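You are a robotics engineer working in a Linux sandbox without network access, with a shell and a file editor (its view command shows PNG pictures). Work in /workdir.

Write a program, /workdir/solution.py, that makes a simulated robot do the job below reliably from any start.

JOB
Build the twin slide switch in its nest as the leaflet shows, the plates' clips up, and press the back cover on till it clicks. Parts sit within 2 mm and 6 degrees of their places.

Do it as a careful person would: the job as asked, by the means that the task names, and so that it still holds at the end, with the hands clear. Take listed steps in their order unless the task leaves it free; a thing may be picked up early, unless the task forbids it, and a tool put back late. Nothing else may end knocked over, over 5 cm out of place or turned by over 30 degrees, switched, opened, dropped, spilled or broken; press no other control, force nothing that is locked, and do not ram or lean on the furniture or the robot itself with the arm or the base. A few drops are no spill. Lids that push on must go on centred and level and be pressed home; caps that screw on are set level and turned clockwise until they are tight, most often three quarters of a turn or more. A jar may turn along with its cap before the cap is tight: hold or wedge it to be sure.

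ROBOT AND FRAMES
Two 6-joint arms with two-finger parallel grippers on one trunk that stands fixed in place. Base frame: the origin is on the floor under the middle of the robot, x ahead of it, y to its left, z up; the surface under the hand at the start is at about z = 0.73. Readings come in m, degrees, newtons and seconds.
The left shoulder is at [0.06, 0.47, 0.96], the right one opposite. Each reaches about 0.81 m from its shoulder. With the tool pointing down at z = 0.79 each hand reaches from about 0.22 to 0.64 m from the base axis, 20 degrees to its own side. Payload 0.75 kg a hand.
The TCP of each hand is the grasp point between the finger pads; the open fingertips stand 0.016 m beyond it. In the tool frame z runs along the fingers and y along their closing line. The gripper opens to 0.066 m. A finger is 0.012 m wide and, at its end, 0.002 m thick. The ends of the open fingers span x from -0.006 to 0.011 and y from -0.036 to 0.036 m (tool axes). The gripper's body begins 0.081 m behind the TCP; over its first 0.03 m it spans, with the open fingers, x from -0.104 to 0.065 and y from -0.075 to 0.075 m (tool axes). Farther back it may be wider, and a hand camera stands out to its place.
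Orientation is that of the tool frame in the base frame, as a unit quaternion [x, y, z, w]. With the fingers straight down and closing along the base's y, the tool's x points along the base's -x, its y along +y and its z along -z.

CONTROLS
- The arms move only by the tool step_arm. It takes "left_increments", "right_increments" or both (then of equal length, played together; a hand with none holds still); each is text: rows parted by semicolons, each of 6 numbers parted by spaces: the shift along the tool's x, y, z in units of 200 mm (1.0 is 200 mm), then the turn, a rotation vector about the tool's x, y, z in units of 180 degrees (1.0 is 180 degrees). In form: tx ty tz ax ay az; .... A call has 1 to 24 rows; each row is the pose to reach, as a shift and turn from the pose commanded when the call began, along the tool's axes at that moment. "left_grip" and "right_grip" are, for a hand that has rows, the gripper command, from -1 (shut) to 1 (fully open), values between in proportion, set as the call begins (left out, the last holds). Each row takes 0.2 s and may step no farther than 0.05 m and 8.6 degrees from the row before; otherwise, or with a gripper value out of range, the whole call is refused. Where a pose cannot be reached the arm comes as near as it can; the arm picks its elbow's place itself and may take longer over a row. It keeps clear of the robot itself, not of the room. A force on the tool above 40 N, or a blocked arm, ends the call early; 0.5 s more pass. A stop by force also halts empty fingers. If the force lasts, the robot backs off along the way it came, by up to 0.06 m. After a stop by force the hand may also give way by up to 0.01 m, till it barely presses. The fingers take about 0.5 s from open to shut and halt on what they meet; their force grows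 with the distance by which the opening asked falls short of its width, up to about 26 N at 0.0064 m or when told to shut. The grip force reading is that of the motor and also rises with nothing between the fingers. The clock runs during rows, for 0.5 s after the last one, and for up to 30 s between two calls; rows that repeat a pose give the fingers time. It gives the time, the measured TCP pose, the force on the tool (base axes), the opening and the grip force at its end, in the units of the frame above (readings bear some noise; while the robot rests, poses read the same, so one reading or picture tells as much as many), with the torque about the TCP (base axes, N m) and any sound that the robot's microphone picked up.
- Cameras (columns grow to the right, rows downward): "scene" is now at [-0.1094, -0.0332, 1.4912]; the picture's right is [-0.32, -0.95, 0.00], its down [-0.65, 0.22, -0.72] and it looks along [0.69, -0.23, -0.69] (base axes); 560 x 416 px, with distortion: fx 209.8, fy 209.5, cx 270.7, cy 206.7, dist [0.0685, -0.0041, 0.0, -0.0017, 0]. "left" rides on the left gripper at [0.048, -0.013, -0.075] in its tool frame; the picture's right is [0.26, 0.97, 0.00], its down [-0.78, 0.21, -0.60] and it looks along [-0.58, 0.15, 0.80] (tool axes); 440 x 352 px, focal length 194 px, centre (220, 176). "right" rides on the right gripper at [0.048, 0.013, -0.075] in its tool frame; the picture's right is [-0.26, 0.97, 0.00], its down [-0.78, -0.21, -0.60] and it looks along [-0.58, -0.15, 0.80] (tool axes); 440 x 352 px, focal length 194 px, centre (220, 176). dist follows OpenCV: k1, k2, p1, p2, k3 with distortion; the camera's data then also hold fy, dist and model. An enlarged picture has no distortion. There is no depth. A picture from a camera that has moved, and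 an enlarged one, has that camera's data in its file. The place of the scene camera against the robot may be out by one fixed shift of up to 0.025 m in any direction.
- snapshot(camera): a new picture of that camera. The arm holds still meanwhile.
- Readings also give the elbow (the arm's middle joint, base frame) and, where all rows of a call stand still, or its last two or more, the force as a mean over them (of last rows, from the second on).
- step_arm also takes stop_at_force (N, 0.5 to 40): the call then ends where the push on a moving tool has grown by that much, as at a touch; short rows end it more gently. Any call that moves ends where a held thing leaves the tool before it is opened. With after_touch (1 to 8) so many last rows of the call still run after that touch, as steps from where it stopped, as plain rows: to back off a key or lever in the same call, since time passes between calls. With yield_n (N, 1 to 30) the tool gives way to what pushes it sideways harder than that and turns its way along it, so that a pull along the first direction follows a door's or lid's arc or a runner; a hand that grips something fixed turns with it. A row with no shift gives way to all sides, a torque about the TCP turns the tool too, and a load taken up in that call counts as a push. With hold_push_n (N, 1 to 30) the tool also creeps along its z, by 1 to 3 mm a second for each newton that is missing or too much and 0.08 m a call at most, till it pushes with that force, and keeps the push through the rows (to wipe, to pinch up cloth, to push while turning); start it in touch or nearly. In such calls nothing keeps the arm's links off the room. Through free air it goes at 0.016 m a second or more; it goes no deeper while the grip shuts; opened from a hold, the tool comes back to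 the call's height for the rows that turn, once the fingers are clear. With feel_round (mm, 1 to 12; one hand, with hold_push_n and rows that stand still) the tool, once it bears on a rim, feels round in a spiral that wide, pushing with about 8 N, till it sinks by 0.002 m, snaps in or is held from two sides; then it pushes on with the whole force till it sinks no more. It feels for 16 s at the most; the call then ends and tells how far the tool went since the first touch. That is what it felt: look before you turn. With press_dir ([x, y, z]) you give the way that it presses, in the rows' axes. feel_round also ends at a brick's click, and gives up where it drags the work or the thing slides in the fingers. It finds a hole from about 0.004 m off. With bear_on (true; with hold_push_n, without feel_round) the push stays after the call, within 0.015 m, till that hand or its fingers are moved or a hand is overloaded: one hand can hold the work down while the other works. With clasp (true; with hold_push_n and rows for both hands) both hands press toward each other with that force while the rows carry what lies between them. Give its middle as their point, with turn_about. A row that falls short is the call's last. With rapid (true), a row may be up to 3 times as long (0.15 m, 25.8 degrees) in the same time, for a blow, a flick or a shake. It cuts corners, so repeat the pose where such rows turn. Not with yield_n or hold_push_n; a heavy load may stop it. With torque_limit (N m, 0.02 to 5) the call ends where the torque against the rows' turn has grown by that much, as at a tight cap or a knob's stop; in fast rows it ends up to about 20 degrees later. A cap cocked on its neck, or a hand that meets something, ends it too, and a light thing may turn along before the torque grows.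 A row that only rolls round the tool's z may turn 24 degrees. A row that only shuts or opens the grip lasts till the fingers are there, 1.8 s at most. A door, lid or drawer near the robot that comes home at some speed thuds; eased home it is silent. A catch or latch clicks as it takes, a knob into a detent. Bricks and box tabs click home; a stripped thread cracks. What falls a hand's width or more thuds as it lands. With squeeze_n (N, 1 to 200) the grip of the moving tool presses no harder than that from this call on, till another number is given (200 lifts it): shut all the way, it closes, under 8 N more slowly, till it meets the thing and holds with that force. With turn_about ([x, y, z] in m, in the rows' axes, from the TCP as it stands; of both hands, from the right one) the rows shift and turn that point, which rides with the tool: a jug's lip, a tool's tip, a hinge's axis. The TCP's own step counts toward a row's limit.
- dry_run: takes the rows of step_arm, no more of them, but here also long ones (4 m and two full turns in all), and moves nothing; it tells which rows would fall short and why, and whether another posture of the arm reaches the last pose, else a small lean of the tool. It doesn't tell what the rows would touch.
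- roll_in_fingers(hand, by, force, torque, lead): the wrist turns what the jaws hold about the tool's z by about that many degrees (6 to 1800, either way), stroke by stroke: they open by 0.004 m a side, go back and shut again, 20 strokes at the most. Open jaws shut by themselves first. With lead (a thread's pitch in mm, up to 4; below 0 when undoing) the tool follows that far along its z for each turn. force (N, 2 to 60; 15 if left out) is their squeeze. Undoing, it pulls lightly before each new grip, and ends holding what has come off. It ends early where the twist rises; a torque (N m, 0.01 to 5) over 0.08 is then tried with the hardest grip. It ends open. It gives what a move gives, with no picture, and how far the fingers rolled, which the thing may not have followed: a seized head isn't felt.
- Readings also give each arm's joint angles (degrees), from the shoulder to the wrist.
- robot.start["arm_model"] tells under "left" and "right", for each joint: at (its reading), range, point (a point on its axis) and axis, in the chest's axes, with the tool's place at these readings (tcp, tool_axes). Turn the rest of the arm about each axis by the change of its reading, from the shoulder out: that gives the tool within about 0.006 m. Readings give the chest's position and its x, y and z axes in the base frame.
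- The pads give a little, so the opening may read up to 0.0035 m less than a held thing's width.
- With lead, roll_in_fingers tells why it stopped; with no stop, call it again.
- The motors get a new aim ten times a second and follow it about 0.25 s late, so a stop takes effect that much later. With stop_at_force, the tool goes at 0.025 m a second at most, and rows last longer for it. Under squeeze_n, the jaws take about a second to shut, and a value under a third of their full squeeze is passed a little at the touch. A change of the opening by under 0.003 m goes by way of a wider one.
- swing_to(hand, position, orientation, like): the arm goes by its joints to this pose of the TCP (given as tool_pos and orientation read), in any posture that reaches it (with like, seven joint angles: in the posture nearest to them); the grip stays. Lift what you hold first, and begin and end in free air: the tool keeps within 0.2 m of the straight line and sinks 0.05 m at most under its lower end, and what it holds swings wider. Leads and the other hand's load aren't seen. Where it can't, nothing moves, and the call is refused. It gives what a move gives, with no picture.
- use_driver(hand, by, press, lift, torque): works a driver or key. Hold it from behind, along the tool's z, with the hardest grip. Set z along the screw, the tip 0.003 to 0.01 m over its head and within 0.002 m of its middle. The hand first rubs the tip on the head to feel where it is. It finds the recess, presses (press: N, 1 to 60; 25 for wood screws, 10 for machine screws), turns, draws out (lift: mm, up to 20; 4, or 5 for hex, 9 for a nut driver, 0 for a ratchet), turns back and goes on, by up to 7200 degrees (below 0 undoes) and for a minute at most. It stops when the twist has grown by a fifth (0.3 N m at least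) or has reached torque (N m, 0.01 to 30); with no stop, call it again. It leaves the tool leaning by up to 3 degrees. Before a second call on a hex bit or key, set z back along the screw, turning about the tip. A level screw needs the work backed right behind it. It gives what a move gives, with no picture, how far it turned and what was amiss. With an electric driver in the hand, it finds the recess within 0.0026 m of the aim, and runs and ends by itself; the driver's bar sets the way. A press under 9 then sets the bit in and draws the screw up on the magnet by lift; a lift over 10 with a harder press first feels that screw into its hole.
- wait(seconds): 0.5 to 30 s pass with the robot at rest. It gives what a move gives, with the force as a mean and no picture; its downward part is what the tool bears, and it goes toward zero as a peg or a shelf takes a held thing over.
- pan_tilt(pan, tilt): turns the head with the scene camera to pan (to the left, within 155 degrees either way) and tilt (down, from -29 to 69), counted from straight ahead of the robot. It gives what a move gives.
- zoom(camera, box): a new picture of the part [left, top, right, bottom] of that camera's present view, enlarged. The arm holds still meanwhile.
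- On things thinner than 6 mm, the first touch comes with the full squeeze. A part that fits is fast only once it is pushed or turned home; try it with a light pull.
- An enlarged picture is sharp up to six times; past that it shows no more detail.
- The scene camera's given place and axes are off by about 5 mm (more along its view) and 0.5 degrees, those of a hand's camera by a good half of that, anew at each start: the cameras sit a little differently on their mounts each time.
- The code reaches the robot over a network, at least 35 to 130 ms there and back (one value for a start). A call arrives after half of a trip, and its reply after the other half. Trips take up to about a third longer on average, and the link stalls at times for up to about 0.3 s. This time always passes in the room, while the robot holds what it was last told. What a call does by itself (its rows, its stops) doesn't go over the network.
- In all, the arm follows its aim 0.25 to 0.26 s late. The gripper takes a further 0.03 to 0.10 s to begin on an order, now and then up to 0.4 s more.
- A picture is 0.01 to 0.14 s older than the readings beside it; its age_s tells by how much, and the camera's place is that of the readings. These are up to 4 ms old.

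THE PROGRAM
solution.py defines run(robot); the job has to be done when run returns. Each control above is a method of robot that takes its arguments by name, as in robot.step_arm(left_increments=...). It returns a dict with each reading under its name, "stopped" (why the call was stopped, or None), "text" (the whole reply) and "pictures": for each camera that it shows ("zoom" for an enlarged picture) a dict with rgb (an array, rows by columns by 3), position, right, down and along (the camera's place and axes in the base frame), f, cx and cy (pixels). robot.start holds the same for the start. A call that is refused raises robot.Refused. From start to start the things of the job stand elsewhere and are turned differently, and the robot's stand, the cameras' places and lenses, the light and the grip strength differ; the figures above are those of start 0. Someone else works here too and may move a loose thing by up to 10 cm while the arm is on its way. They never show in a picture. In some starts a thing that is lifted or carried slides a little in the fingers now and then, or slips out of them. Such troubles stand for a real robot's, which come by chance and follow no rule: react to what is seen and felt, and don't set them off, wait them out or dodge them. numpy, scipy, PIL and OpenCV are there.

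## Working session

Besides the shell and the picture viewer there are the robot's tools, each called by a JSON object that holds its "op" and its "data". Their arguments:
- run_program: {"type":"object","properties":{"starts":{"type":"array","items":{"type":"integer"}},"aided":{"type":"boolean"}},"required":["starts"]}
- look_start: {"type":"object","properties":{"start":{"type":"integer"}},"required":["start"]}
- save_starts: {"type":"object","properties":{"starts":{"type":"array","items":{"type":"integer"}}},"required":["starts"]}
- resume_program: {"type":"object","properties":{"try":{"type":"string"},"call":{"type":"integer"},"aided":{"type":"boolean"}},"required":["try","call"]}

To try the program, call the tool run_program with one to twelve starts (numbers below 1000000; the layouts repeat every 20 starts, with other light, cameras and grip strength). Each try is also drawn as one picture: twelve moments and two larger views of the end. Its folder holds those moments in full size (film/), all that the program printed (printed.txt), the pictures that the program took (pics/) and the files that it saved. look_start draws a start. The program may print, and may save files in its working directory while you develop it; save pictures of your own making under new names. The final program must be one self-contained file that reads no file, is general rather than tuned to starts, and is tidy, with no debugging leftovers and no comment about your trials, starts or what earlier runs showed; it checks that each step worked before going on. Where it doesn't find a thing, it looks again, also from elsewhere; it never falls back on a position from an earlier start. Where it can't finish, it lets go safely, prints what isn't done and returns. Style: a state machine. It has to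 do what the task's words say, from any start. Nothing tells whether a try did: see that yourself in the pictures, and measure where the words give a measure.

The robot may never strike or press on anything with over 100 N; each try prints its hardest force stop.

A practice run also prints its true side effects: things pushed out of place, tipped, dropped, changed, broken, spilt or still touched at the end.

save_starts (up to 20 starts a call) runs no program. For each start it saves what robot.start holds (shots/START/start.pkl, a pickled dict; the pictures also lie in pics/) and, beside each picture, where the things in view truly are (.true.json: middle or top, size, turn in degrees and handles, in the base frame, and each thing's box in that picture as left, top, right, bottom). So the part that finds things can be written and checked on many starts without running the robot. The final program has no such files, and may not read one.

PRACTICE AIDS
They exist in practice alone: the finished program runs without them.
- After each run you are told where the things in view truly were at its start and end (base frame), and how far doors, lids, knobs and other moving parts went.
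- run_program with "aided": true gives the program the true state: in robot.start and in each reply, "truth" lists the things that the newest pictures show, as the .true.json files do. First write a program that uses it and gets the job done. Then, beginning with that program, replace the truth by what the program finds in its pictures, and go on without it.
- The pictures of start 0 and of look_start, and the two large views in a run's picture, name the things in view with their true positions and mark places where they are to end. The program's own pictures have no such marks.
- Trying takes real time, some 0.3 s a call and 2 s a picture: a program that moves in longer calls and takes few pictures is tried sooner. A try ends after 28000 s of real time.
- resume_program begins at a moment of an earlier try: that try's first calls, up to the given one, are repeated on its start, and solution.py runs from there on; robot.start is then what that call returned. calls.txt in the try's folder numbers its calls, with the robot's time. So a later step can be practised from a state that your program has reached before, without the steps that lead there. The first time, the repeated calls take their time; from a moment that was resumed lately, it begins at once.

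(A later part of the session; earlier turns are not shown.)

```bash
cd /workdir && cat src/p5* 
```

```text
# ---------------------------------------------------------------- kinds of things and their grasps

# Where to grip, in a part's frame (mm): the closing line, the width there, the point that the fingers
# aim at, how low and how far past that point their tips may go, the range of leans (degrees, counted
# toward the camera's side), a cost, and whether the part can be seated when it is held like this.
Hold = namedtuple('Hold', 'closing width aim floor depth leans cost final', defaults=(0, False))


class Kind:
    """A kind of thing: its looks, the ways it can lie (tilts in degrees) and a table of grasps."""

    def __init__(self, name, shape, colour, tilts=((0, 0),), holds=()):
        self.name, self.shape, self.colour = name, shape, colour
        self.rests = [self.grounded(turn(np.r_[tilt, 0] * DEG) @ shift(-shape.centre), 0) for tilt in tilts]
        self.askew = [self.grounded(turn(16 * DEG * axis) @ self.rests[0], 0) for axis in (X, -X, Y, -Y)]
        grasps = []
        for hold in holds:
            for lean, flip in product(np.arange(hold.leans[0], hold.leans[1] + 1, 5) * DEG, (1, -1)):
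                along = np.cross(flip * hold.closing, Z) * np.sin(lean) - Z * np.cos(lean)
                room = (hold.aim[2] - hold.floor) * MM - Fingers.HALF_WIDTH * abs(np.sin(lean))
                depth = min(room / max(np.cos(lean), 0.01), hold.depth * MM) if abs(lean) < 60 * DEG else hold.depth * MM
                pose = shift(np.array(hold.aim) * MM + depth * along)
                pose[:3, :3] = np.array([np.cross(flip * hold.closing, along), flip * hold.closing, along]).T
                grasps.append((pose @ shift(-Fingers.TIP), hold.width * MM, hold.cost, hold.final))
        if grasps:
            self.grasps, self.widths, self.costs, self.finals = map(np.array, zip(*grasps))

    def bottom(self, pose):
        return apply(pose, self.shape.corners)[..., 2].min()

    def grounded(self, pose, height):
        """The pose, raised or lowered till the lowest corner has this height."""
        return above(pose, height - self.bottom(pose))

    def lying(self, spot, rests=None, step=15):
        """Poses at a spot, for each way of lying and each heading."""
        return [shift(spot) @ turn(heading * DEG * Z) @ rest for rest in (self.rests if rests is None else rests)
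                for heading in range(0, 180 if rest[2, 2] > 0.99 and self.shape is not PLATE else 360, step)]

    def levelled(self, pose):
        """The pose, turned into the nearest way of lying if there is one within a few degrees."""
        ups = [(rest @ flip)[2, :3] for rest in self.rests for flip in (np.eye(4), HALF_TURN)]
        up = pose[:3, :3] @ max(ups, key=lambda u: u @ pose[2, :3])
        return turn(np.cross(up, Z), apply(pose, self.shape.centre)) @ pose if up[2] > np.cos(9 * DEG) else pose


class Thing:
    """A thing on the map. Its slack says how far off its pose may be (mm, degrees).
    Its mishaps are the poses of the tool in which it was missed or lost."""

    def __init__(self, kind, pose):
        self.kind, self.pose, self.mishaps = kind, pose, []
        self.slack = np.array([6, 6, 0.7, 0.4, 0.4, 3])

    @property
    def centre(self):
        return apply(self.pose, self.kind.shape.centre)

    @property
    def body(self):
        return self.kind.shape, self.pose


FRAME_HOLDS = (Hold(X, 54, (0, 0, 14), 7, 7, (-45, 45), final=True),
               *(Hold(Y, 58.6, (x, 0, 14), 7, 7, (-45, 45), 3) for x in (-19.5, 19.5)))
SLIDER_HOLDS = (Hold(Y, 16.8, (0, 0, 22), 15.5, 6, (-80, 80), final=True),
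                Hold(Y, 16.8, (0, 0, 25), 17.5, 6, (-30, 30), 2, final=True),
                Hold(X, 42, (0, 0, 19), 13, 3, (-140, 140), 1))
PLATE_HOLDS = (Hold(Y, 16.9, (0, 0, 10.5), 0.3, 12, (-20, 35), final=True),
               Hold(Y, 16.9, (0, 0, 11.5), 0.3, 12, (-35, -25), 1, final=True),
               Hold(X, 37.2, (0, 0, 2.4), 0.3, 2.1, (-55, 55), 1))
TERMINAL_HOLDS = (Hold(Y, 16.8, (0, 0, 5), 1, 4, (-45, 45), final=True),
                  Hold(X, 46.8, (0, 0, 4.2), 1, 3, (-100, 100), 1))
COVER_HOLDS = (Hold(X, 58.6, (0, 0, 17), 11, 6, (5, 45), final=True),
               Hold(X, 58.6, (0, 0, 17), 11, 6, (-45, 0)), Hold(Y, 63.4, (0, 0, 17), 11, 6, (-45, 45), 12))
TRAVEL = 3.1 * MM  # of a slider, to either side
SLIDER_TILTS = ((0, 0), (0, 40), (75, 0), (90, 0), (180, 0))
THE_NEST = Kind('nest', NEST, 'pale')
THE_RACK = Kind('rack', RACK, 'brown')
THE_HOLDER = Kind('holder', HOLDER, 'brown')
THE_FRAME = Kind('frame', FRAME, 'dark', holds=FRAME_HOLDS)
RED_SLIDER = Kind('red slider', SLIDER, 'red', SLIDER_TILTS, SLIDER_HOLDS)
GREEN_SLIDER = Kind('green slider', SLIDER, 'green', SLIDER_TILTS, SLIDER_HOLDS)
A_PLATE = Kind('switch plate', PLATE, 'pale', ((0, 0), (40, 0), (-40, 0)), PLATE_HOLDS)
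A_TERMINAL = Kind('terminal block', TERMINAL, 'brown', ((0, 0), (90, 0)), TERMINAL_HOLDS)
THE_COVER = Kind('back cover', COVER, 'pale', holds=COVER_HOLDS)

# The leaflet's steps, in mm: each part's seat across the nest and over its foot; the heights at which the part
# enters and is let go; how much higher than that it need not be lowered further, and is still sure to be in;
# how far it may lie off its seat along the channels; how far a fault must move its edges to be believed; and how
# often it may be rubbed round on a rim. The nest's y points away from the robot, and a plate's x toward its clip.
Step = namedtuple('Step', 'kind across height entry release stop margin play notice rubs', defaults=(5,))
STEPS = (Step(THE_FRAME, 0, 15.8, 18.8, 15.8, 0.7, 1.8, 2, 0.65),
         *(Step(kind, across, 5.6, 22.4, 15.5, -3, 1.8, 4, 1.2) for kind, across in ((RED_SLIDER, 18), (GREEN_SLIDER, -18))),
         *(Step(A_PLATE, across, 27.6, 36.4, 27.6, 0.7, 4.5, 0.8, 0.15) for across in (18, -18)),
         *(Step(A_TERMINAL, across, 33, 36.4, 33, 1.3, 1.8, 2, 0.65, 2) for across in (18, -18)),
         Step(THE_COVER, 0, 21.4, 36.4, 22, 0.1, 4.5, np.inf, 0.65))


# ---------------------------------------------------------------- the map of the bench

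class Bench:
    """What the cameras have found on the bench, and how high things stand everywhere."""
    CORNER, CELLS = np.array([0.12, -0.66]), (720, 1320)
    GRID = CORNER + np.dstack(np.mgrid[:CELLS[0]:2, :CELLS[1]:2]) * MM
    PATCHES = list(product((0.33, 0.55), (-0.36, -0.12, 0.12, 0.36), [BENCH]))
    FIXTURES = [THE_NEST, THE_RACK, THE_HOLDER]

    def __init__(self, robot):
        self.robot = robot
        self.fixtures, self.seated, self.loose = [], [], []
        self.letdowns = []  # kinds and places that were mapped but proved of no use
        self.standard = 0.56  # the quality that a sighting must have to get onto the map
        self.camera, self.close_ups = None, {}
        self.clutter = np.zeros(self.CELLS, np.float32)
        self.mat = np.ones(self.GRID.shape[:2], bool)

    @property
    def things(self):
        return self.fixtures + self.seated + self.loose

    def bodies(self, without=None):
        return [thing.body for thing in self.things if thing is not without]

    def lacks(self, kind, wanted):
        return sum(thing.kind is kind for thing in self.fixtures + self.loose) < (self.FIXTURES + wanted).count(kind)

    def complete(self, wanted):
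        return not any(self.lacks(kind, wanted) for kind in self.FIXTURES + wanted)

    def close_up(self, spot):
        """The scene camera's enlarged picture of the patch of bench that the spot lies in."""
        patch = min(self.PATCHES, key=lambda middle: norm(middle - spot))
        if patch not in self.close_ups:
            self.close_ups[patch] = zoom(self.robot, 'scene', self.camera, cube(patch, 30 * MM))
        return self.close_ups[patch]

    def from_above(self, picture, image, height):
        return sample(image, picture.pixels(np.dstack([self.GRID, np.full(self.GRID.shape[:2], BENCH + height)])))

    def blobs(self, kind, picture, fingers):
        """Spots where a picture shows the kind's colour, the likeliest first."""
        known = [thing.body for thing in self.things if thing not in self.fixtures or thing.kind.colour == kind.colour]
        unknown = np.pad(~picture.silhouette(known + fingers, 1)[1:-1, 1:-1], 1)
        colour = self.from_above(picture, picture.colour(kind.colour) * unknown, kind.shape.centre[2] + 4 * MM)
        ground = self.from_above(picture, np.maximum(picture.colour('mat'), picture.silhouette(self.bodies() + fingers, 1)), 0)
        size = kind.shape.radius / (5 * MM)
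        score = cv2.GaussianBlur(colour, (0, 0), size) - cv2.GaussianBlur(colour, (0, 0), size * 2)
        score *= ramp(cv2.GaussianBlur(ground, (0, 0), size * 3), 0.3, 0.3)
        score *= np.all(np.abs(self.GRID - (0.45, 0)) < (0.26, 0.54), 2)
        peaks = (score == cv2.dilate(score, np.ones((int(size) * 4 + 1,) * 2, np.uint8))) & (score > 0.04)
        return self.GRID[peaks][np.argsort(-score[peaks])]

    def find(self, kind, overview, fingers):
        """Looks closely at the likeliest spots for one more thing of a kind. A picture with fingers in it is close enough."""
        best, least = [], self.standard
        rivals = self.loose + [thing for thing in self.seated if thing.kind is kind]
        for x, y in self.blobs(kind, overview, fingers)[:8]:
            spot = np.array([x, y, self.ground(x, y)])
            picture = overview if fingers else self.close_up(spot)
            found = search(picture, kind.shape, kind.colour, kind.lying(spot), 12 * MM + kind.shape.radius / 4,
                           (20, 20, 12, 2, 2, 10), self.bodies() + fingers)
            thing = Thing(kind, kind.levelled(found.pose))
            rises = self.levels(spot) - kind.bottom(thing.pose)
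            poses = [picture.slide(thing.pose, thing.centre, rise) for rise in rises]
            odds = np.abs(rises) / 3 if fingers else -rises / 100
            thing.pose = poses[np.argmin(odds + [self.misfit(kind.shape, pose) for pose in poses])]
            letdowns = sum(other is kind and norm(thing.centre - place) < 20 * MM for other, place in self.letdowns)
            score = found.quality * min(1, found.seen / 0.6) - 0.2 * letdowns
            dbg('    candidate', kind.name, np.round(thing.centre / MM), 'q %.2f seen %.2f' % found[1:3]) if fingers else None  #DBG
            if score > least and all(norm(thing.centre - other.centre) > 12 * MM for other in rivals):
                best, least = [thing], score
            if least > 0.78:
                break
        return best

    def stock(self, wanted, picture, fingers):
        """Adds what the picture shows of the fixtures and wanted parts that are not on the map."""
        for kind in self.FIXTURES:
            if self.lacks(kind, wanted) and (self.fixtures or kind is THE_NEST):
                self.fixtures += [Thing(kind, facing_away(thing.pose)) for thing in self.find(kind, picture, fingers)]
        for kind in sorted(wanted, key=lambda kind: -kind.shape.radius):
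            if self.lacks(kind, wanted):
                self.loose += self.find(kind, picture, fingers)

    def review(self, wanted, picture, fingers):
        """Maps what a hand's picture shows. That counts for more than what was seen before."""
        former, self.loose = self.loose, []
        self.stock(wanted, picture, [fingers])
        fresh = list(self.loose)
        for thing in sorted(former, key=lambda thing: picture.shows(picture.pixels(thing.centre))):
            if self.lacks(thing.kind, wanted) and all(norm(thing.centre - other.centre) > 15 * MM for other in fresh):
                self.loose.append(thing)
        dbg('  review', *['%s%s' % (t.kind.name[:3], np.round(t.centre / MM).astype(int)) for t in fresh], '| dropped', *['%s%s' % (t.kind.name[:3], np.round(t.centre / MM).astype(int)) for t in former if t not in self.loose])  #DBG

    def survey(self, wanted):
        """Maps the fixtures, the wanted parts and whatever else is in the way, by the scene camera.
        Things on the fixtures are hard to see from afar and stay on the map."""
        self.robot.pan_tilt(pan=0, tilt=50)
        self.camera, self.close_ups = Picture(self.robot.snapshot(camera='scene')['pictures']['scene']).pose, {}
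        overview = zoom(self.robot, 'scene', self.camera, [(x, y, BENCH) for x in (0.35, 0.7) for y in (-0.5, 0.5)])
        self.loose = [thing for thing in self.loose if self.support(thing.centre)]
        self.stock(wanted, overview, [])
        free = cv2.medianBlur(np.maximum(overview.colour('mat'), overview.silhouette(self.bodies(), 3)), 5)
        self.mat = self.from_above(overview, free, 0) > 0.4
        solid, clutter = np.maximum.accumulate(self.mat), np.zeros(self.mat.shape, np.float32)
        for height in np.array([2, 8, 16, 26, 40, 60, 90, 130, 200]) * MM:
            solid = solid & (self.from_above(overview, free, height) < 0.4)
            clutter[solid] = height
        self.clutter = cv2.resize(clutter, self.CELLS[::-1], interpolation=cv2.INTER_NEAREST)

    @property
    def nest(self):
        return self.fixtures[0]

    @property
    def strays(self):
        """The loose things that lie in the nest."""
        return [thing for thing in self.loose if self.support(thing.centre) is self.nest]

    def support(self, point, margin=0.0):
        """The fixture under a point, if any."""
        for thing in self.fixtures:
            if np.all(np.abs(apply(inverse(thing.pose), point))[:2] < thing.kind.shape.high.max(0)[:2] + margin):
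                return thing

    def move(self, thing, pose):
        """Corrects a thing's pose, along with those of the things on it."""
        riders = [other for other in self.seated + self.loose if self.support(other.centre) is thing]
        correction = pose @ inverse(thing.pose)
        for other in [thing] + riders:
            other.pose = correction @ other.pose

    def ground(self, x, y):
        """The height of the bench or of a fixture's top at a spot."""
        thing = self.support((x, y, BENCH))
        if thing is None:
            return BENCH
        shape, local = thing.kind.shape, apply(inverse(thing.pose), (x, y, BENCH))
        under = np.all((shape.low - 2 * MM < local)[:, :2] & (local < shape.high + 2 * MM)[:, :2], 1)
        return BENCH + shape.high[under, 2].max(initial=0)

    def levels(self, point):
        """The heights at which a thing may lie around a point."""
        fixture = self.support(point, 8 * MM)
        tops = [fixture.kind.shape.high[:, 2]] if fixture else []
        tops += [np.round(apply(thing.pose, thing.kind.shape.high)[:, 2] - BENCH, 3) for thing in self.seated if fixture is self.nest]
        levels = np.unique(np.concatenate([[0], *tops]))
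        return BENCH + levels[np.diff(levels, prepend=-1) > 2 * MM]

    def misfit(self, shape, pose):
        """By how much more than a trifle a loose thing would float or cut into what it lies on."""
        points = apply(pose, shape.point)
        gaps = [points[:, 2] - BENCH]
        for thing in self.fixtures + self.seated:
            other, there = thing.body
            if norm(thing.centre - pose[:3, 3]) < 0.1:
                gaps += [other.distance(apply(inverse(there), points)), shape.distance(apply(inverse(pose) @ there, other.point))]
        gap = np.concatenate(gaps).min()
        return max(gap - 2 * MM, -2 * (gap + MM), 0)

    def relief(self, without=None):
        """The heights of the known things over the bench, on a grid of millimetres."""
        heights = np.zeros(self.CELLS, np.float32)
        boxes = [corners for shape, pose in self.bodies(without) for corners in apply(pose, shape.corners)]
        for corners in sorted(boxes, key=lambda c: c[:, 2].max()):
            cells = np.round((corners[:, :2] - self.CORNER)[:, ::-1] / MM * 8).astype(np.int32)
            cv2.fillConvexPoly(heights, cv2.convexHull(cells), float(corners[:, 2].max() - BENCH), shift=3)
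        return heights

    def free_spots(self, without):
        """Bare spots on the mat within reach of both arms, of the left and of the right."""
        bare = self.mat & (self.relief(without)[::2, ::2] == 0)
        room = np.minimum(cv2.distanceTransform(bare.astype(np.uint8), cv2.DIST_L2, 5) * 2 * MM, 70 * MM)
        return [np.r_[self.GRID.reshape(-1, 2)[np.argmax(room - 0.2 * norm(self.GRID - wish))], BENCH]
                for wish in ((0.33, 0), (0.38, 0.2), (0.38, -0.2))]


# ---------------------------------------------------------------- planning

def hand_points():
    """Points on the shut hand in the tool frame: x, y, z, the finger's side, and the room they need."""
    rows = [(x, side * y, 16 - back, side, 0.05 * back) for side in (-1, 1) for back in (0, 4, 8, 13, 20, 30, 45, 65)
            for x in (-1.8 - 0.367 * back, 3, 8 + 0.198 * back) for y in (0.1 * back, 1.5 + 0.45 * back)]
    rows += [(x, y, -81, 0, 6) for x in (-25, 25) for y in (-75, -50, 50, 75)]
    rows += [(x, y, -81, 0, 6) for x in (-104, -80, -55, 45, 65) for y in (-28, 0, 28)]
    rows += [(x, y, z, 0, 6) for z in (-125, -200) for x, y in ((-104, 0), (65, 0), (0, -75), (0, 75))]
    return np.array(rows) * [MM, MM, MM, 1, MM]


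def pointing(offset):
    """Poses of the tool, with all headings, leans and rolls, that bring a point of its frame to the origin."""
    return np.array([turn(heading * DEG * Z) @ turn((180 + lean) * DEG * Y) @ turn(roll * DEG * Z) @ shift(-offset)
                     for heading in range(0, 360, 20) for lean in range(5, 50, 5) for roll in range(0, 360, 30)])


class Space:
    """The room that a hand has among the things on the bench and before the robot's own deck."""
    HAND = hand_points()
    DECK_EDGE, DECK_HEIGHT = 0.21, 0.13

    def __init__(self, bench, without=None):
        relief = bench.relief(without)
        relief[:int((self.DECK_EDGE - bench.CORNER[0]) / MM)] = self.DECK_HEIGHT
        self.close, self.near, self.far = (cv2.dilate(heights, cv2.getStructuringElement(cv2.MORPH_ELLIPSE, (size, size)))
                                           for heights, size in ((relief, 3), (relief, 9), (np.maximum(relief, bench.clutter), 21)))
        self.clutter = bench.clutter

    def depths(self, points, poses, maps):
        """How deep the points of the tool lie under each map, at each pose (mm)."""
        world = points @ np.swapaxes(poses[:, :3, :3], 1, 2) + poses[:, None, :3, 3]
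        u, v = np.clip(np.round((world[..., :2] - Bench.CORNER) / MM).astype(int), 0, np.array(Bench.CELLS) - 1).T
        return [(BENCH + heights[u, v].T - world[..., 2]) / MM for heights in maps]

    def cost(self, arm, poses, gaps):
        """What it costs the arm to come down onto each pose with the fingers that far apart."""
        cost = arm.strain(poses)
        able = np.isfinite(cost)
        points = self.HAND[:, :3] + np.broadcast_to(gaps, cost.shape)[able][:, None, None] / 2 * self.HAND[:, 3:4] * Y
        close, near, clutter = (np.maximum((depth + self.HAND[:, 4] / MM).max(1), 0)
                                for depth in self.depths(points, poses[able], (self.close, self.near, self.clutter)))
        cost[able] += np.where(close < 4, 3 * close, np.inf) + 0.15 * np.minimum(near, 8) + 0.2 * np.minimum(clutter, 40)
        return cost

    def path(self, arm, target):
        """A way to a pose through free air: by the joints, lifted and drawn in as far as is needed."""
        start, goal = arm.q, arm.joints(target)[0]
        count = 3 + int(np.max(np.abs(goal - start) / DEG / (2.8, 3, 5, 6, 6, 6.5)))
        shares = np.interp(np.arange(1, count + 1), (0, 1, count - 1, count), (0, 0.5 / (count - 1), 1 - 0.5 / (count - 1), 1))
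        direct = np.array([arm.true(start + share * (goal - start)) for share in shares])
        inward = (arm.shoulder - direct[:, :3, 3]) * [1, 1, 0]
        hump = np.minimum(2 * np.sin(np.pi * shares), 1)[:, None]
        points = np.r_[self.HAND[:, :3] + arm.gap / 2 * self.HAND[:, 3:4] * Y, cube(15 * MM * Z, 25 * MM)]
        options = []
        for lift, pull in product((0, 20, 45, 80), (10, 50, 100)):
            path = direct.copy()
            path[:, :3, 3] += hump * (lift * Z + pull * inward / norm(inward)[:, None]) * MM
            crowding = np.maximum(self.depths(points, path, [self.far])[0].max(1) + 15, 0).sum()
            options.append((crowding + 30 * np.isinf(arm.strain(path)).sum() + 0.1 * (lift + pull), path))
        return list(min(options, key=lambda option: option[0])[1])


Pick = namedtuple('Pick', 'cost arm pose grasp width opening final twist')


class Route:
    """The cheapest ways to get a part to its seat, if need be by laying it down and gripping it anew."""
    REGRASP = 4.0
    # How far a grasp may be slanted, or twisted so that the jaws swivel the part (degrees), and at what cost.
    SKEWS = ((0, 0, 0), (-7, 0, 6), (7, 0, 6), (0, -15, 25), (0, 15, 25), (0, -30, 35), (0, 30, 35))

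    def __init__(self, bench, arms, part, seats):
        self.arms, self.part, self.kind, self.seats = arms, part, part.kind, np.reshape(seats, (-1, 4, 4))
        self.space = Space(bench, part)
        kind, spots = part.kind, bench.free_spots(part)
        poses = sum((kind.lying(spot, kind.rests[:1], 30) for spot in spots), kind.lying(spots[0], kind.rests[1:], 30))
        self.stops = np.array([pose @ flip for pose in poses for flip in (np.eye(4), HALF_TURN)])
        upright = self.stops[:, 2, 2] > 0.99
        self.toll = np.where(upright, self.REGRASP, 2 * self.REGRASP)
        at_stop = np.array([self.space.cost(arm, self.stops[:, None] @ kind.grasps, kind.widths + 10 * MM) for arm in arms])
        at_seat = np.array([self.seat_costs(arm, kind.grasps, kind.widths, kind.finals).min(0, initial=np.inf)
                            for arm in arms])
        self.from_stop = np.where(upright, 100.0 if len(seats) else 0.0, 200.0)
        for _ in range(3):
            self.onward = np.minimum(at_seat, (at_stop + (self.toll + self.from_stop)[:, None]).min(1))
            self.from_stop = np.minimum(self.from_stop, (at_stop + kind.costs + self.onward[:, None]).min((0, 2)))

    def seat_costs(self, arm, grasps, widths, allowed):
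        return np.where(allowed, 1.5 * self.space.cost(arm, self.seats[:, None] @ grasps, widths + 4 * MM), np.inf)

    def best_pick(self, pose, present=None, liking=0, doubt=0):
        """The best grasp of the part where it lies, with some liking for the present arm and its pose."""
        kind, picks = self.kind, []
        level = np.abs((pose @ kind.grasps)[:, 2, 1]) < 0.26
        for (arm, onward), (slant, twist, toll) in product(zip(self.arms, self.onward), self.SKEWS):
            swivel = turn(twist * DEG * Z, apply(pose, kind.shape.centre))
            poses = swivel @ pose @ kind.grasps @ turn(slant * DEG * X, Fingers.TIP) @ shift(-0.06 * abs(slant) * MM * Z)
            change = np.minimum([angle(T, arm.pose) / (20 * DEG) for T in poses], 1.5) if arm is present else 2
            allowed = level & (kind.widths < (20 * MM if twist else Arm.OPEN))
            shunned = sum(12 * ramp(np.abs(poses[:, :3, 1] @ bad[:3, 1]) * (poses[:, :3, 2] @ bad[:3, 2]), 0.95, 0.1)
                          for bad in self.part.mishaps[1:])
            extra = np.where(allowed, kind.costs + onward + toll + liking * change + doubt + shunned, np.inf)
            shut = self.space.cost(arm, poses, kind.widths + 4 * MM)
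            for room in (12, 6):
                openings = np.minimum(kind.widths + (room + abs(twist) / 2) * MM, Arm.OPEN)
                costs = np.maximum(self.space.cost(arm, poses, openings), shut) + extra + 0.15 * (12 - room)
                k = costs.argmin()
                picks.append(Pick(costs[k], arm, poses[k], kind.grasps[k], kind.widths[k], openings[k], kind.finals[k], twist))
        return min(picks, key=lambda pick: pick.cost)

    def destination(self, arm, grasp, width, may_seat):
        """Where a part that is held like this should go, if need be back to where it lay:
        its pose there, and whether that is its seat."""
        at_seat = self.seat_costs(arm, grasp[None], width, may_seat)[:, 0]
        at_stop = self.space.cost(arm, self.stops @ grasp, width + 10 * MM) + self.toll + self.from_stop
        best = np.r_[at_seat, at_stop, 1000].argmin()
        return np.r_[self.seats, self.stops, [self.part.pose]][best], best < len(at_seat)
```

```bash
cd /workdir && sed -n 1,290p src/p6* 
```

```text
# ---------------------------------------------------------------- the job

class Job:
    """The state machine. Each state is a method that returns the next state, or None at the end."""
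    HOVER = 55 * MM
    PATIENCE = 60
    GOOD = 0.45
    # Where the tries at a seat aim, relative to its middle (mm).
    AIMS = ((0, 0), (0, 0), (0, 0.9), (0, -0.9), (1, 0), (-1, 0))

    def __init__(self, robot):
        self.robot, self.bench = robot, Bench(robot)
        self.arms = [Arm(robot, side) for side in ('left', 'right')]
        self.steps, self.effort, self.looks, self.tries, self.faults = list(STEPS), 0, 0, 0, 0
        self.arm = self.part = self.route = self.pick = self.grasp = self.goal = None
        self.oriented, self.on_lip, self.slider_offset = False, False, 0.0

    def run(self, state):
        while state:
            self.effort += 1
            if self.effort > self.PATIENCE + 10 * (self.grasp is not None):
                state = self.give_up
            enter(self, state)  #DBG
            try:
                state = state()
            except (Trouble, self.robot.Refused) as trouble:
                print(trouble)
                dbg('TROUBLE', trouble)  #DBG
                state = None if state in (self.give_up, self.finish) else self.recover

    # states: getting to know the bench

    def prepare(self):
        for arm in self.arms:
            arm.relax()
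            if not arm.calibrate():
                self.park(arm)
                arm.calibrate()
        return self.survey

    def survey(self):
        """Maps the bench with the arms out of the way."""
        self.use(None)
        self.bench.survey(self.wanted)
        dbg('  found', *['%s%s' % (t.kind.name[:3], np.round(t.centre / MM).astype(int)) for t in self.bench.things])  #DBG
        return self.orient if self.bench.fixtures and not self.oriented else self.scout

    def orient(self):
        """Lets each hand look at two fixtures, so that its arm learns its biases, and at what lies on them."""
        self.oriented = True
        bench, space, views = self.bench, Space(self.bench), pointing(np.array([-15, 0, 85]) * MM)
        for arm in self.arms:
            costs = np.array([space.cost(arm, shift(thing.centre) @ views, Arm.OPEN) for thing in bench.fixtures])
            costs[1:] += 3
            for k in [k for k in np.argsort(costs.min(1))[:2] if np.isfinite(costs[k].min())]:
                self.use(arm)
                arm.glide(space.path(arm, shift(bench.fixtures[k].centre) @ views[costs[k].argmin()]))
                picture = arm.look(self.surroundings(bench.fixtures[k]))
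                if self.sight(picture, bench.fixtures[k]):
                    bench.review(self.wanted, picture, arm.fingers())
        return self.scout

    def scout(self):
        """Searches the bench with the hands' cameras, patch by patch, while something is missing from the map.
        If what is needed next doesn't turn up, everything is looked at again with less strict eyes."""
        bench, views = self.bench, pointing(np.array([-60, 0, 130]) * MM)
        middle = bench.nest.centre if bench.fixtures else (0.5, 0, BENCH)
        for patch in sorted(bench.PATCHES, key=lambda patch: norm(np.subtract(patch, middle))):
            if bench.complete(self.wanted):
                break
            space, poses = Space(bench), shift(patch) @ views
            costs = np.array([space.cost(arm, poses, Arm.OPEN) + (arm is not self.arm) for arm in self.arms])
            side, k = np.unravel_index(costs.argmin(), costs.shape)
            if np.isfinite(costs[side, k]):
                arm = self.use(self.arms[side])
                arm.glide(space.path(arm, poses[k]), **arm.grip(Arm.OPEN))
                self.look_around(patch)
        if bench.fixtures and any(thing.kind is self.steps[0].kind for thing in bench.loose):
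            return self.choose if self.oriented else self.orient
        print(f'the {self.steps[0].kind.name if bench.fixtures else "nest"} is nowhere to be seen')
        bench.standard -= 0.1
        return self.survey if bench.standard > 0.3 else self.give_up

    # states: taking a part

    def choose(self):
        """Decides on the next part: one that lies astray in the nest, else the one that the leaflet asks for."""
        bench, step = self.bench, self.steps[0]
        parts = bench.strays or [thing for thing in bench.loose if thing.kind is step.kind]
        if not parts:
            return self.survey
        self.slider_offset = self.along(bench.seated[-2].pose) if step.kind is A_PLATE else 0.0
        routes = [Route(bench, self.arms, part, self.seats(step.release) if part.kind is step.kind else []) for part in parts]
        picks = [min(route.best_pick(part.pose), route.best_pick(above(part.pose, 20 * MM), doubt=50), key=attrgetter('cost'))
                 for route, part in zip(routes, parts)]
        self.pick, self.route, self.part = min(zip(picks, routes, parts), key=lambda option: option[0].cost)
        dbg('  part', self.part.kind.name, 'pick', show_pick(self.pick))  #DBG
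        if np.isinf(self.pick.cost):
            self.forget_part()
            raise Trouble(f'no hand can get at the {self.part.kind.name}')
        self.looks = 0
        return self.approach

    def approach(self):
        """Takes a hand over the part and finds the part with that hand's camera."""
        arm = self.use(self.pick.arm)
        arm.glide(Space(self.bench).path(arm, above(self.pick.pose, self.HOVER)), **arm.grip(Arm.OPEN))
        if not self.locate():
            self.forget_part()
            arm.rise(40 * MM)
            self.look_around(self.part.centre)
            return self.choose if self.bench.complete(self.wanted) else self.survey
        self.looks += 1
        self.pick = self.route.best_pick(self.part.pose, arm, self.looks ** 2)
        dbg('  pick', show_pick(self.pick))  #DBG
        if np.isinf(self.pick.cost):
            return self.choose
        return self.grip if self.pick.arm is arm and angle(self.pick.pose, arm.pose) < 25 * DEG else self.approach

    def grip(self):
        """Comes close, measures the part once more and shuts the fingers on it."""
        arm, part, pick, kind = self.arm, self.part, self.pick, self.part.kind
        planned, spread = inverse(part.pose) @ pick.pose, (3, 3, 0.8, 0.6, 0.6, 3)
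        arm.line(above(pick.pose, 20 * MM), **arm.grip(pick.opening))
        picture = arm.look(cube(part.centre, 0.7 * kind.shape.radius + 6 * MM))
        found = search(picture, kind.shape, kind.colour, [part.pose], 6 * MM, spread, self.around(part))
        found = measure(picture, kind.shape, kind.colour, [found.pose], spread, self.around(part))
        dbg('  low look q %.2f' % found.quality, difference(found.pose, part.pose) / UNITS)  #DBG
        if found.quality < self.GOOD:
            arm.rise(self.HOVER - 20 * MM)
            return self.approach
        part.pose = found.pose
        # In a channel, the fingers keep clear of the frame's ribs by staying nearer to its middle.
        target = shift(self.base[:3, 0] * -0.5 * self.along(part.pose) * self.in_channel) @ part.pose @ planned
        arm.lower_to(target)
        arm.relax()
        if arm.pose[2, 3] > target[2, 3] + 3.5 * MM:
            dbg('  HIGH', difference(arm.pose, target) / UNITS)  #DBG
            part.mishaps.append(arm.pose)
            arm.rise(self.HOVER)
            return self.approach
        # The jaws will centre the part and turn it square to them; most of any other miss stays.
        nominal, pinch = inverse(pick.grasp), shift(apply(pick.grasp, Fingers.TIP))
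        part.pose = turn(pick.twist * DEG * Z, part.centre) @ part.pose
        miss = difference(inverse(arm.pose) @ part.pose @ pinch, nominal @ pinch) * (1, 0, 1, 0.7, 1, 0.2)
        self.grasp = inverse(shift(miss[:3]) @ turn(miss[3:], Fingers.TIP) @ nominal)
        arm.jaws(0)
        dbg('  gap', arm.gap / MM, 'of', pick.width / MM)  #DBG
        if not self.holds():
            raise Trouble(f'the fingers missed the {kind.name}')
        return self.lift

    def lift(self):
        arm, part = self.arm, self.part
        self.bench.loose.remove(part)
        self.tries = 0
        if self.in_channel:
            return self.centre if self.on_lip else self.engage
        arm.rise(self.HOVER)
        self.measure_grasp(arm.look(apply(self.held, part.kind.shape.corners * 1.3)), 1.0)
        return self.carry

    def carry(self):
        """Takes the part to over its seat, or to a free spot if it can't be seated as it is held."""
        arm, bench = self.arm, self.bench
        may_seat = self.pick.final and self.tries < len(self.AIMS) and self.effort < self.PATIENCE
        self.goal, to_seat = self.route.destination(arm, self.grasp, self.pick.width, may_seat)
        top = max(apply(thing.pose, thing.kind.shape.corners)[..., 2].max() for thing in [bench.nest] + bench.seated)
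        arm.glide(Space(bench).path(arm, above(self.goal @ self.grasp, top + 22 * MM - self.goal[2, 3] if to_seat else 30 * MM)))
        return self.align if to_seat else self.set_down

    def set_down(self):
        """Stands the part on the bench, to be taken again in another way."""
        arm, part = self.arm, self.part
        self.measure_grasp(arm.look(apply(self.held, part.kind.shape.corners * 1.3)), 0.7)
        arm.lower_to(above(self.goal @ self.grasp, 3 * MM))
        ground = part.kind.bottom(self.goal)
        arm.touch_down(part.kind.bottom(self.held) - ground)
        dbg('  FELT bench at %.1f' % ((part.kind.bottom(self.held) - ground) / MM))  #DBG
        part.pose = part.kind.grounded(part.kind.levelled(self.held), ground)
        arm.relax()
        self.let_go(12 * MM)
        self.bench.loose.append(part)
        return self.choose

    # states: seating a part

    def align(self):
        """Brings the part to just over its seat, with the nest and the part in one picture."""
        arm, step = self.arm, self.steps[0]
        self.tries += 1
        self.sight_nest()
        if not self.route.destination(arm, self.grasp, self.pick.width, True)[1]:
            return self.carry
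        arm.line(self.seat(step.entry + 22) @ self.grasp)
        arm.lower_to(self.seat(step.entry + 4) @ self.grasp, learn=0.6)
        self.sight_nest()
        return self.insert

    def insert(self):
        """Lowers the part, feels for the way in if it lands on a rim, and lets go only if it has gone deep enough."""
        arm, step = self.arm, self.steps[0]
        for each in self.arms:
            each.heard_click = False
        aside = shift(np.r_[self.AIMS[(self.tries - 1) % len(self.AIMS)], 0] * MM)
        arm.lower_to(self.seat(step.entry - 0.5) @ aside @ self.grasp)
        self.sink()
        for radius in (1.4, 2, 2.5, 3, 3.4)[:step.rubs]:
            level = self.standing
            if not self.margin - 0.5 < level < step.entry - step.release + 3:
                break
            arm.circle(self.seat(step.release + level) @ aside @ self.grasp, radius * MM)
            dbg('  FELT round', difference(inverse(self.seat(step.release)) @ self.held, np.eye(4)) / UNITS)  #DBG
            if self.standing < level - 1.2:
                self.sink()
        if self.standing > self.margin:
            arm.rise((step.entry - step.release - self.standing + 22) * MM)
            return self.align if self.tries < len(self.AIMS) else self.carry
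        return self.engage if step.kind is A_PLATE else self.release

    def engage(self):
        """Sweeps a plate widely along its channel, so that it drops between the lips of its slider and takes that along.
        As this may shift the frame, the frame is measured anew."""
        step, self.slider_offset, lead = self.steps[0], 0.0, 0.0
        for attempt in range(3):
            seat = self.seat(step.release + min(self.standing, 1))
            self.arm.sweep(seat @ self.grasp, seat[:3, 0], lead, 7.5 * MM, 1.5 + attempt)
            dbg('  CENTRE wide %.1f at %.1f' % (self.along(self.held) / MM, self.standing))  #DBG
            if abs(self.along(self.held)) < 1.3 * MM and self.standing < 2:
                break
            lead -= 0.6 * self.along(self.held)
        self.sight_nest()
        return self.align if self.standing > self.margin else self.centre

    def centre(self):
        """Brings a plate to where its slider should be, in gentle strokes."""
        seat, lead = self.seat(self.steps[0].release + self.standing), 0.0
        for attempt in range(8):
            off = self.along(self.held) - self.slider_offset
            dbg('  CENTRE off %.1f at %.1f' % (off / MM, self.standing))  #DBG
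            if abs(off) < (0.3 + 0.04 * attempt) * MM:
                break
            lead -= 0.5 * np.clip(off, -1.5 * MM, 1.5 * MM)
            self.arm.sweep(seat @ self.grasp, seat[:3, 0], lead, 3.2 * MM, 0.6)
        return self.release

    def release(self):
        self.part.pose = self.seat(self.steps[0].height)
        if self.part.kind is not A_PLATE:
            self.arm.relax()
        self.let_go(5 * MM)
        return self.inspect

    def inspect(self):
        """Checks by a picture that the part sits in its place. If not, it counts as loose again."""
        step, part, kind = self.steps[0], self.part, self.part.kind
        picture = self.sight_nest()
        poses = [self.seat(step.height) @ shift(along * MM * X) for along in (0, -2.2, 2.2)]
        found = measure(picture, kind.shape, kind.colour, poses, (2, 2, 0.5, 0.5, 0.5, 3), self.around(part), least=step.notice)
        dbg('  SEATED', kind.name, 'q %.2f' % found.quality, difference(inverse(self.seat(step.height)) @ found.pose, np.eye(4)) / UNITS)  #DBG
        part.pose = found.pose
        if kind is A_PLATE and found.quality >= 0.4:
            self.note_slider(picture)
        # A cover can only have come down that far around the frame.
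        if kind is not THE_COVER and (found.quality < 0.4 or self.on_lip or not self.sits(found.pose, step.play + 0.2 * self.faults)):
            print(f'the {kind.name} does not sit right yet')
            self.faults += 1
            self.bench.loose.append(part)
            return self.choose
        if kind is THE_FRAME:
            part.pose = facing_away(part.pose)
        self.bench.seated.append(part)
        self.steps.pop(0)
        self.effort = self.tries = self.faults = 0
        return self.choose if self.steps else self.press

    def press(self):
        """Pushes on the middle of the cover with the shut fingers, ever harder, till it clicks."""
        bench, space, cover = self.bench, Space(self.bench), self.bench.seated[-1]
        self.tries += 1
        poses = shift(apply(cover.pose, 26 * MM * Z)) @ pointing(Fingers.TIP)
        costs = np.array([space.cost(arm, above(poses, 8 * MM), 0) + np.maximum(arm.joints(poses)[0][:, 1] / DEG - 56, 0)
                          + 3 * (1 + poses[:, 2, 2]) for arm in self.arms])
        side, k = np.unravel_index(costs.argmin(), costs.shape)
        arm, touch = self.use(self.arms[side]), inverse(cover.pose) @ poses[k]
        arm.glide(space.path(arm, above(poses[k], 35 * MM)))
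        self.sight_nest()
        arm.line(above(cover.pose @ touch, 25 * MM), **arm.grip(0))
```

```bash
cd /workdir && sed -n 291,560p src/p6*; cat src/devhook.py src/devjob.py 
```

```text
        arm.lower_to(above(cover.pose @ touch, 4 * MM))
        arm.touch_down(14 * MM)
        q = arm.q
        for force in range(4, 25, 4):
            was_home = self.clicked
            arm.press(q, force)
            dbg('  PRESS', force, difference(arm.pose, arm.true(q)) / UNITS, _LOG['calls'][-1][2][arm.side + '_mean force'])  #DBG
            if was_home and force > 8:
                break
        # The touch has dragged the switch aside; fading strokes from corner to corner leave it amid its pocket.
        arm.sweep(arm.true(q), cover.pose[:3, :3] @ (0.8, 0.6, 0), 0, 6 * MM, 2.5)
        dbg('  PRESS stirred')  #DBG
        arm.relax()
        arm.rise(45 * MM)
        return self.check_click

    def check_click(self):
        if self.clicked:
            return self.finish
        return self.press if self.tries < 3 else self.give_up

    def finish(self):
        self.use(None)
        print('The switch is built and its cover has clicked home.')

    # states: mishaps

    def recover(self):
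        """Gets the hand clear after a step that didn't work, and goes on with the part if it is still held."""
        arm = self.arm
        for each in self.arms:
            each.relax()
        if self.grasp is not None and self.part not in self.bench.loose and self.holds():
            self.tries += 1
            arm.rise(20 * MM)
            return self.carry
        if self.grasp is not None and self.part not in self.bench.loose:
            # The part has slipped out, and is looked for where it should have fallen.
            self.part.pose = self.part.kind.grounded(self.held, self.bench.ground(*self.held[:2, 3]))
            self.bench.loose.append(self.part)
        if self.grasp is not None:
            self.part.mishaps.append(arm.pose)
            self.let_go(12 * MM)
            return self.choose
        if arm and arm.pose[2, 3] < BENCH + 0.1:
            arm.rise(45 * MM)
        return self.survey if self.steps else self.check_click

    def give_up(self):
        print('Not done:', ', '.join([f'seating the {step.kind.name}' for step in self.steps] + ['pressing the cover home']))
        if self.grasp is not None:
            with suppress(Trouble, self.robot.Refused):
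                self.arm.rise(self.bench.ground(*self.held[:2, 3]) - self.part.kind.bottom(self.held))
            self.let_go(12 * MM)
        self.use(None)

    # the hands

    def use(self, arm):
        """Makes an arm the working one and parks the other."""
        for other in self.arms:
            if other is not arm:
                self.park(other)
        self.arm = arm
        return arm

    def park(self, arm):
        target = shift(0.22, np.sign(arm.shoulder[1]) * 0.55, 1.0) @ turn(np.pi * Y)
        if norm(arm.pose[:3, 3] - target[:3, 3]) > 0.08:
            arm.glide(Space(self.bench).path(arm, target))

    def holds(self):
        return -4.5 * MM < self.arm.gap - self.pick.width < 2.5 * MM

    @property
    def held(self):
        return self.arm.pose @ inverse(self.grasp)

    @property
    def standing(self):
        """How much higher the held part is than where it may be let go (mm)."""
        return (self.held[2, 3] - self.seat(self.steps[0].release)[2, 3]) / MM

    @property
    def margin(self):
        """How high the part may seem to stand and still count as in. A part that stops at the same height
        from one try to the next is less and less likely to be on a rim."""
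        return self.steps[0].margin + 0.4 * max(self.tries - 1, 0)

    @property
    def clicked(self):
        return any(arm.heard_click for arm in self.arms)

    def let_go(self, room):
        self.arm.jaws(self.pick.width + room)
        self.grasp = None
        self.arm.rise(45 * MM)

    def sink(self):
        self.arm.touch_down((self.standing - self.steps[0].stop) * MM)
        dbg('  FELT', difference(inverse(self.seat(self.steps[0].release)) @ self.held, np.eye(4)) / UNITS)  #DBG

    # the seats

    @property
    def wanted(self):
        return [step.kind for step in self.steps]

    @property
    def base(self):
        """The nest's pose; once the frame is in, the pose that the nest would have if the frame lay true in it."""
        seated = self.bench.seated
        return above(seated[0].pose, -STEPS[0].height * MM) if seated else self.bench.nest.pose

    @property
    def in_channel(self):
        """Whether the part is a plate that lies in its channel and only has to be moved along it."""
        return self.part.kind is self.steps[0].kind is A_PLATE and self.sits(self.part.pose, 5)

    def along(self, pose):
        """How far along the channels a part lies from their middle."""
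        return apply(inverse(self.base), pose[:3, 3])[0]

    def note_slider(self, picture):
        """Maps the slider under the plate: it lies with the plate or, if that rides on a lip, at the end of its travel."""
        slider = self.bench.seated[-2]
        end = lone_lip(picture, self.part.pose, slider.kind.colour) if self.faults < 4 else 0
        place = end * TRAVEL if end else self.along(self.part.pose)
        slider.pose = shift(self.base[:3, 0] * (place - self.along(slider.pose))) @ slider.pose
        self.on_lip, self.slider_offset = bool(end), 0.0

    def seats(self, height):
        """The poses in which the step's part is right, at some height (mm). A plate follows its slider."""
        step = self.steps[0]
        seat = self.base @ shift(self.slider_offset, step.across * MM, height * MM)
        return [seat] if step.kind is A_PLATE else [seat, seat @ HALF_TURN]

    def seat(self, height):
        return min(self.seats(height), key=lambda pose: angle(pose, self.goal))

    def sits(self, pose, play):
        miss = difference(inverse(self.seat(self.steps[0].height)) @ pose, np.eye(4)) / UNITS
        return np.all(np.abs(miss) < (play, 1.8, 3, 6, 3.3, 4))

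    # the hands' cameras

    def around(self, thing):
        """Whatever may hide a thing from the hand's camera."""
        held = [] if self.grasp is None else [(self.part.kind.shape, self.held)]
        return [self.arm.fingers()] + held + self.bench.bodies(thing)

    def spread(self, thing):
        """How far from its place on the map the hand's camera may see a thing (mm, degrees)."""
        return np.hypot(self.arm.spread(thing.centre), thing.slack)

    def leeway(self, thing):
        return min(2.5 * self.spread(thing)[:2].max() + 4, 40) * MM

    def surroundings(self, thing):
        corners = apply(thing.pose, thing.kind.shape.corners.reshape(-1, 3))
        return np.concatenate([corners + 0.7 * self.leeway(thing) * way for way in (X, -X, Y, -Y)])

    def adopt(self, picture, thing, found, known):
        """Corrects the arm by a sighting of a large thing that lies level, and then the thing by the picture."""
        arm, kind, centre = self.arm, thing.kind, shift(thing.kind.shape.centre)
        if not arm.learn(found.pose @ centre, known @ centre, found.doubt + np.diag((thing.slack * UNITS) ** 2)):
            return False
        seen = arm.pose @ arm.camera @ inverse(picture.pose) @ found.pose
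        picture.pose = arm.pose @ arm.camera
        self.bench.move(thing, fit(picture, kind.shape, kind.colour, seen, thing.slack, self.around(thing), 1.2, known).pose)
        return True

    def sight(self, picture, fixture):
        """Finds a fixture in the hand's picture, and makes the arm, the map and the picture agree on it."""
        kind, spread = fixture.kind, self.spread(fixture)
        known = kind.grounded(kind.levelled(fixture.pose), BENCH)
        far = seek(picture, kind.shape, kind.colour, known, self.leeway(fixture), spread, self.around(fixture))
        near = search(picture, kind.shape, kind.colour, [known], 0, 1.5 * spread, self.around(fixture))
        found = near if near.quality + 0.15 / spread[:2].max() > far.quality else far
        dbg('  fixture', kind.name, 'q %.2f seen %.2f' % near[1:3], 'far %.2f' % far.quality, (far.pose - near.pose)[:3, 3] / MM, 'spread', spread)  #DBG
        if found.quality < (0.45 if spread[:2].max() > 10 else 0.25) or not self.adopt(picture, fixture, found, known):
            self.arm.doubt *= 1.5
            return False
        fixture.slack = np.array([0.7, 0.7, 0.6, 0.3, 0.3, 0.4])
        return True

    def sight_nest(self):
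        """Measures the nest, the frame in it and the part in the fingers, all in one picture."""
        arm, bench = self.arm, self.bench
        held = np.empty((0, 3)) if self.grasp is None else apply(self.held, self.part.kind.shape.corners.reshape(-1, 3) * 1.1)
        for _ in range(3):
            picture = arm.look(np.r_[self.surroundings(bench.nest), held])
            if self.grasp is not None:
                self.measure_grasp(picture, 0.25)
            if self.sight(picture, bench.nest):
                break
            arm.rise(12 * MM)
        else:
            raise Trouble('the hand camera cannot make out the nest')
        if bench.seated and self.steps:
            frame, middle = bench.seated[0], above(bench.nest.pose, STEPS[0].height * MM)
            found = fit(picture, FRAME, 'dark', middle, (0.6, 0.6, 0.05, 0.05, 0.05, 0.8), self.around(frame), 1.3)
            dbg('  frame q %.2f' % found.quality, difference(inverse(bench.nest.pose) @ found.pose, np.eye(4)) / UNITS)  #DBG
            correction = found.pose @ inverse(frame.pose)
            for thing in bench.seated if found.quality > 0.3 else ():
                thing.pose = correction @ thing.pose
        return picture

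    def look_around(self, spot):
        self.bench.review(self.wanted, self.arm.look(cube(spot, 80 * MM)), self.arm.fingers())

    def forget_part(self):
        self.bench.letdowns.append((self.part.kind, self.part.centre))
        self.bench.loose.remove(self.part)

    def locate(self):
        """Finds the part in the hand's picture, however it lies."""
        arm, bench, part, kind = self.arm, self.bench, self.part, self.part.kind
        fixture = bench.support(part.centre, 8 * MM)
        points = cube(part.centre, 0.7 * (self.leeway(part) + kind.shape.radius))
        picture = arm.look(np.r_[points, self.surroundings(fixture)] if fixture else points)
        if fixture:
            self.sight(picture, fixture)
        tight = np.hypot(arm.spread(part.centre), (20, 20, 0.7, 0.5, 0.5, 10))
        loose = np.hypot(tight, (0, 0, 2, 4, 4, 0))
        groups = [([part.pose], loose, 0.07)]
        for level in bench.levels(part.centre):
            poses = kind.lying(np.r_[part.centre[:2], level])
            groups += [([pose for pose in poses if lies_flat(pose)], tight, 0),
                       ([pose for pose in poses if not lies_flat(pose)], loose, 0.07)]
        if part.mishaps:
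            groups.append((kind.lying(np.r_[part.centre[:2], bench.ground(*part.centre[:2])], kind.askew), np.hypot(loose, (0, 0, 6, 8, 8, 0)), 0.07))
        options = []
        for poses, spread, handicap in (group for group in groups if group[0]):
            found = search(picture, kind.shape, kind.colour, poses, self.leeway(part), spread, self.around(part), 4)
            options.append((found.quality - handicap - min(bench.misfit(kind.shape, found.pose) / (15 * MM), 0.2), found))
        found = max(options, key=lambda option: option[0])[1]
        dbg('  located q %.2f' % found.quality, show_pose(found.pose, kind), 'options', ' '.join('%.2f/%.2f' % (s, f.quality) for s, f in options))  #DBG
        if found.quality > self.GOOD:
            part.pose = found.pose
        return found.quality > self.GOOD

    def measure_grasp(self, picture, slack):
        """Measures where the part sits in the fingers, between whose pads it may have slid."""
        arm, kind = self.arm, self.part.kind
        if not self.holds():
            raise Trouble(f'the {kind.name} has slipped out of the fingers')
        found = measure_held(picture, kind.shape, kind.colour, self.held, slack, [arm.fingers()] + self.bench.bodies(), arm.pose[:3, :3])
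        dbg('  in hand q %.2f' % found.quality, 'moved', difference(inverse(arm.pose) @ found.pose @ shift(kind.shape.centre), inverse(self.grasp) @ shift(kind.shape.centre)) / UNITS, 'gap %.1f' % (arm.gap / MM))  #DBG
        self.grasp = inverse(found.pose) @ arm.pose


def run(robot):
    job = Job(robot)
    job.run(job.prepare)


# ================================================================ DEV HOOK (not in the final program)
import pickle as _pk, time as _time, traceback as _tb
np.set_printoptions(precision=2, suppress=True, linewidth=200)
_LOG = {'calls': [], 'fits': [], 'notes': []}
def dbg(*a):
    _LOG['notes'].append((len(_LOG['calls']) - 1, ' '.join(str(x) for x in a)))
class _Logged:
    def __init__(s, robot):
        s._r = robot; s.start = robot.start; s.Refused = robot.Refused
        _LOG['views'] = RESUME[2] if globals().get('RESUME') else {c: dict({k: np.array(p[k]).tolist() for k in ('f', 'cx', 'cy', 'position', 'right', 'down', 'along')}, rgb=np.shape(p['rgb'])) for c, p in robot.start['pictures'].items()}
        _LOG['calls'].append(('start', {}, {k: v for k, v in robot.start.items() if k != 'pictures'}))
    def __getattr__(s, name):
        if name.startswith('__'): raise AttributeError(name)
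        def f(**kw):
            try: r = getattr(s._r, name)(**kw)
            except s.Refused as e:
                dbg('REFUSED', name, e); print('REFUSED', name, e); raise
            _LOG['calls'].append((name, kw, {k: v for k, v in r.items() if k != 'pictures'}))
            for p in r.get('pictures', {}).values(): p['tag'] = len(_LOG['calls']) - 1
            return r
        return f
_pinit = Picture.__init__
def _pi(self, data):
    _pinit(self, data); self.tag = data.get('tag', 0)
Picture.__init__ = _pi
def _sname(sh):
    if isinstance(sh, Fingers): return ('Fingers', 2 * abs(sh.corners[0][0][1]))
    return next((k for k, v in globals().items() if v is sh and k.isupper()), '?')
_fit, _search, _depth = fit, search, [0]
def _rec(kind, picture, shape, pose, r, others):
    _LOG['fits'].append(dict(kind=kind, tag=picture.tag, cam=picture.pose.copy(), shape=_sname(shape), start=pose, pose=r.pose, q=r.quality, seen=r.seen,
                             others=[(_sname(s), T) for s, T in others]))
def fit(picture, shape, colour, pose, spread, others=(), *a, **k):
    r = _fit(picture, shape, colour, pose, spread, others, *a, **k)
    if not _depth[0]: _rec('fit', picture, shape, pose, r, others)
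    return r
def search(picture, shape, colour, poses, radius, spread, others=(), *a, **k):
    _depth[0] += 1
    try: r = _search(picture, shape, colour, poses, radius, spread, others, *a, **k)
    finally: _depth[0] -= 1
    _rec('search', picture, shape, poses[0], r, others)
    return r
_measure = measure
def measure(picture, shape, colour, pose, spread, others=(), *a, **k):
    _depth[0] += 1
    try: r = _measure(picture, shape, colour, pose, spread, others, *a, **k)
    finally: _depth[0] -= 1
    _rec('measure', picture, shape, pose, r, others)
    return r
_held = measure_held
def measure_held(picture, shape, colour, pose, spread, others=(), *a, **k):
    _depth[0] += 1
    try: r = _held(picture, shape, colour, pose, spread, others, *a, **k)
    finally: _depth[0] -= 1
    _rec('measure', picture, shape, pose, r, others)
    return r
_run = run
def run(robot):
    try: _run(_Logged(robot))
    except Exception: print(_tb.format_exc()[-900:])
    finally:
        if not globals().get('REPLAY'): _pk.dump(_LOG, open('log.pkl', 'wb'))

import io as _io, zlib as _zl, base64 as _b64
_LOG['states'] = []
class _P(_pk.Pickler):
    def persistent_id(s, o):
        if isinstance(o, _Logged): return 'robot'
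        if isinstance(o, Picture): return 'None'
        if isinstance(o, (Kind, Shape, Step)): 
            if isinstance(o, Step): return 'STEPS[%d]' % STEPS.index(o)
            return next(k for k, v in globals().items() if v is o and k.isupper())
        if type(o).__module__ == __name__ and not isinstance(o, type):
            return None
        if isinstance(o, type) and o.__name__ in globals() and globals()[o.__name__] is o: return o.__name__
def _freeze(job):
    f = _io.BytesIO(); _P(f).dump(job); return _zl.compress(f.getvalue(), 4)
def _thaw(blob, robot):
    u = _pk.Unpickler(_io.BytesIO(_zl.decompress(blob))); u.persistent_load = lambda k: eval(k, globals(), {'robot': robot}); return u.load()
def enter(job, state):
    t = [c[2]['time_s'] for c in _LOG['calls'] if 'time_s' in c[2]][-1]
    dbg(state.__name__.upper(), 't=%.0f' % t)
    if not globals().get('REPLAY'):
        _LOG['states'].append((len(_LOG['calls']) - 1, state.__name__, _freeze(job)))
    stop = globals().get('STOP')
    if stop and stop(job, state): raise SystemError('STOP')
def show_pose(T, kind):
    return '%s yaw %.0f tilt %.0f' % (np.round(apply(T, kind.shape.centre) / MM, 1), np.arctan2(T[1, 0], T[0, 0]) / DEG, np.arccos(min(1, T[2, 2])) / DEG)
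def show_pick(p):
    return ('TWIST%d ' % p.twist if p.twist else '') + 'cost %.1f %s lean %.0f (on part %.0f) width %.0f open %.0f q %s' % (p.cost, p.arm.side, np.arccos(min(1, -p.pose[2, 2])) / DEG, np.arccos(min(1, -p.grasp[2, 2])) / DEG, p.width / MM, p.opening / MM, np.round(p.arm.joints(p.pose)[0] / DEG))
if globals().get('RESUME'):
    def _run(robot):
        robot.start = dict(robot.start, pictures={c: dict(v, rgb=np.zeros(v['rgb'])) for c, v in RESUME[2].items()})
        job = _thaw(_b64.b64decode(RESUME[1]), robot)
        job.run(getattr(job, RESUME[0]))
```

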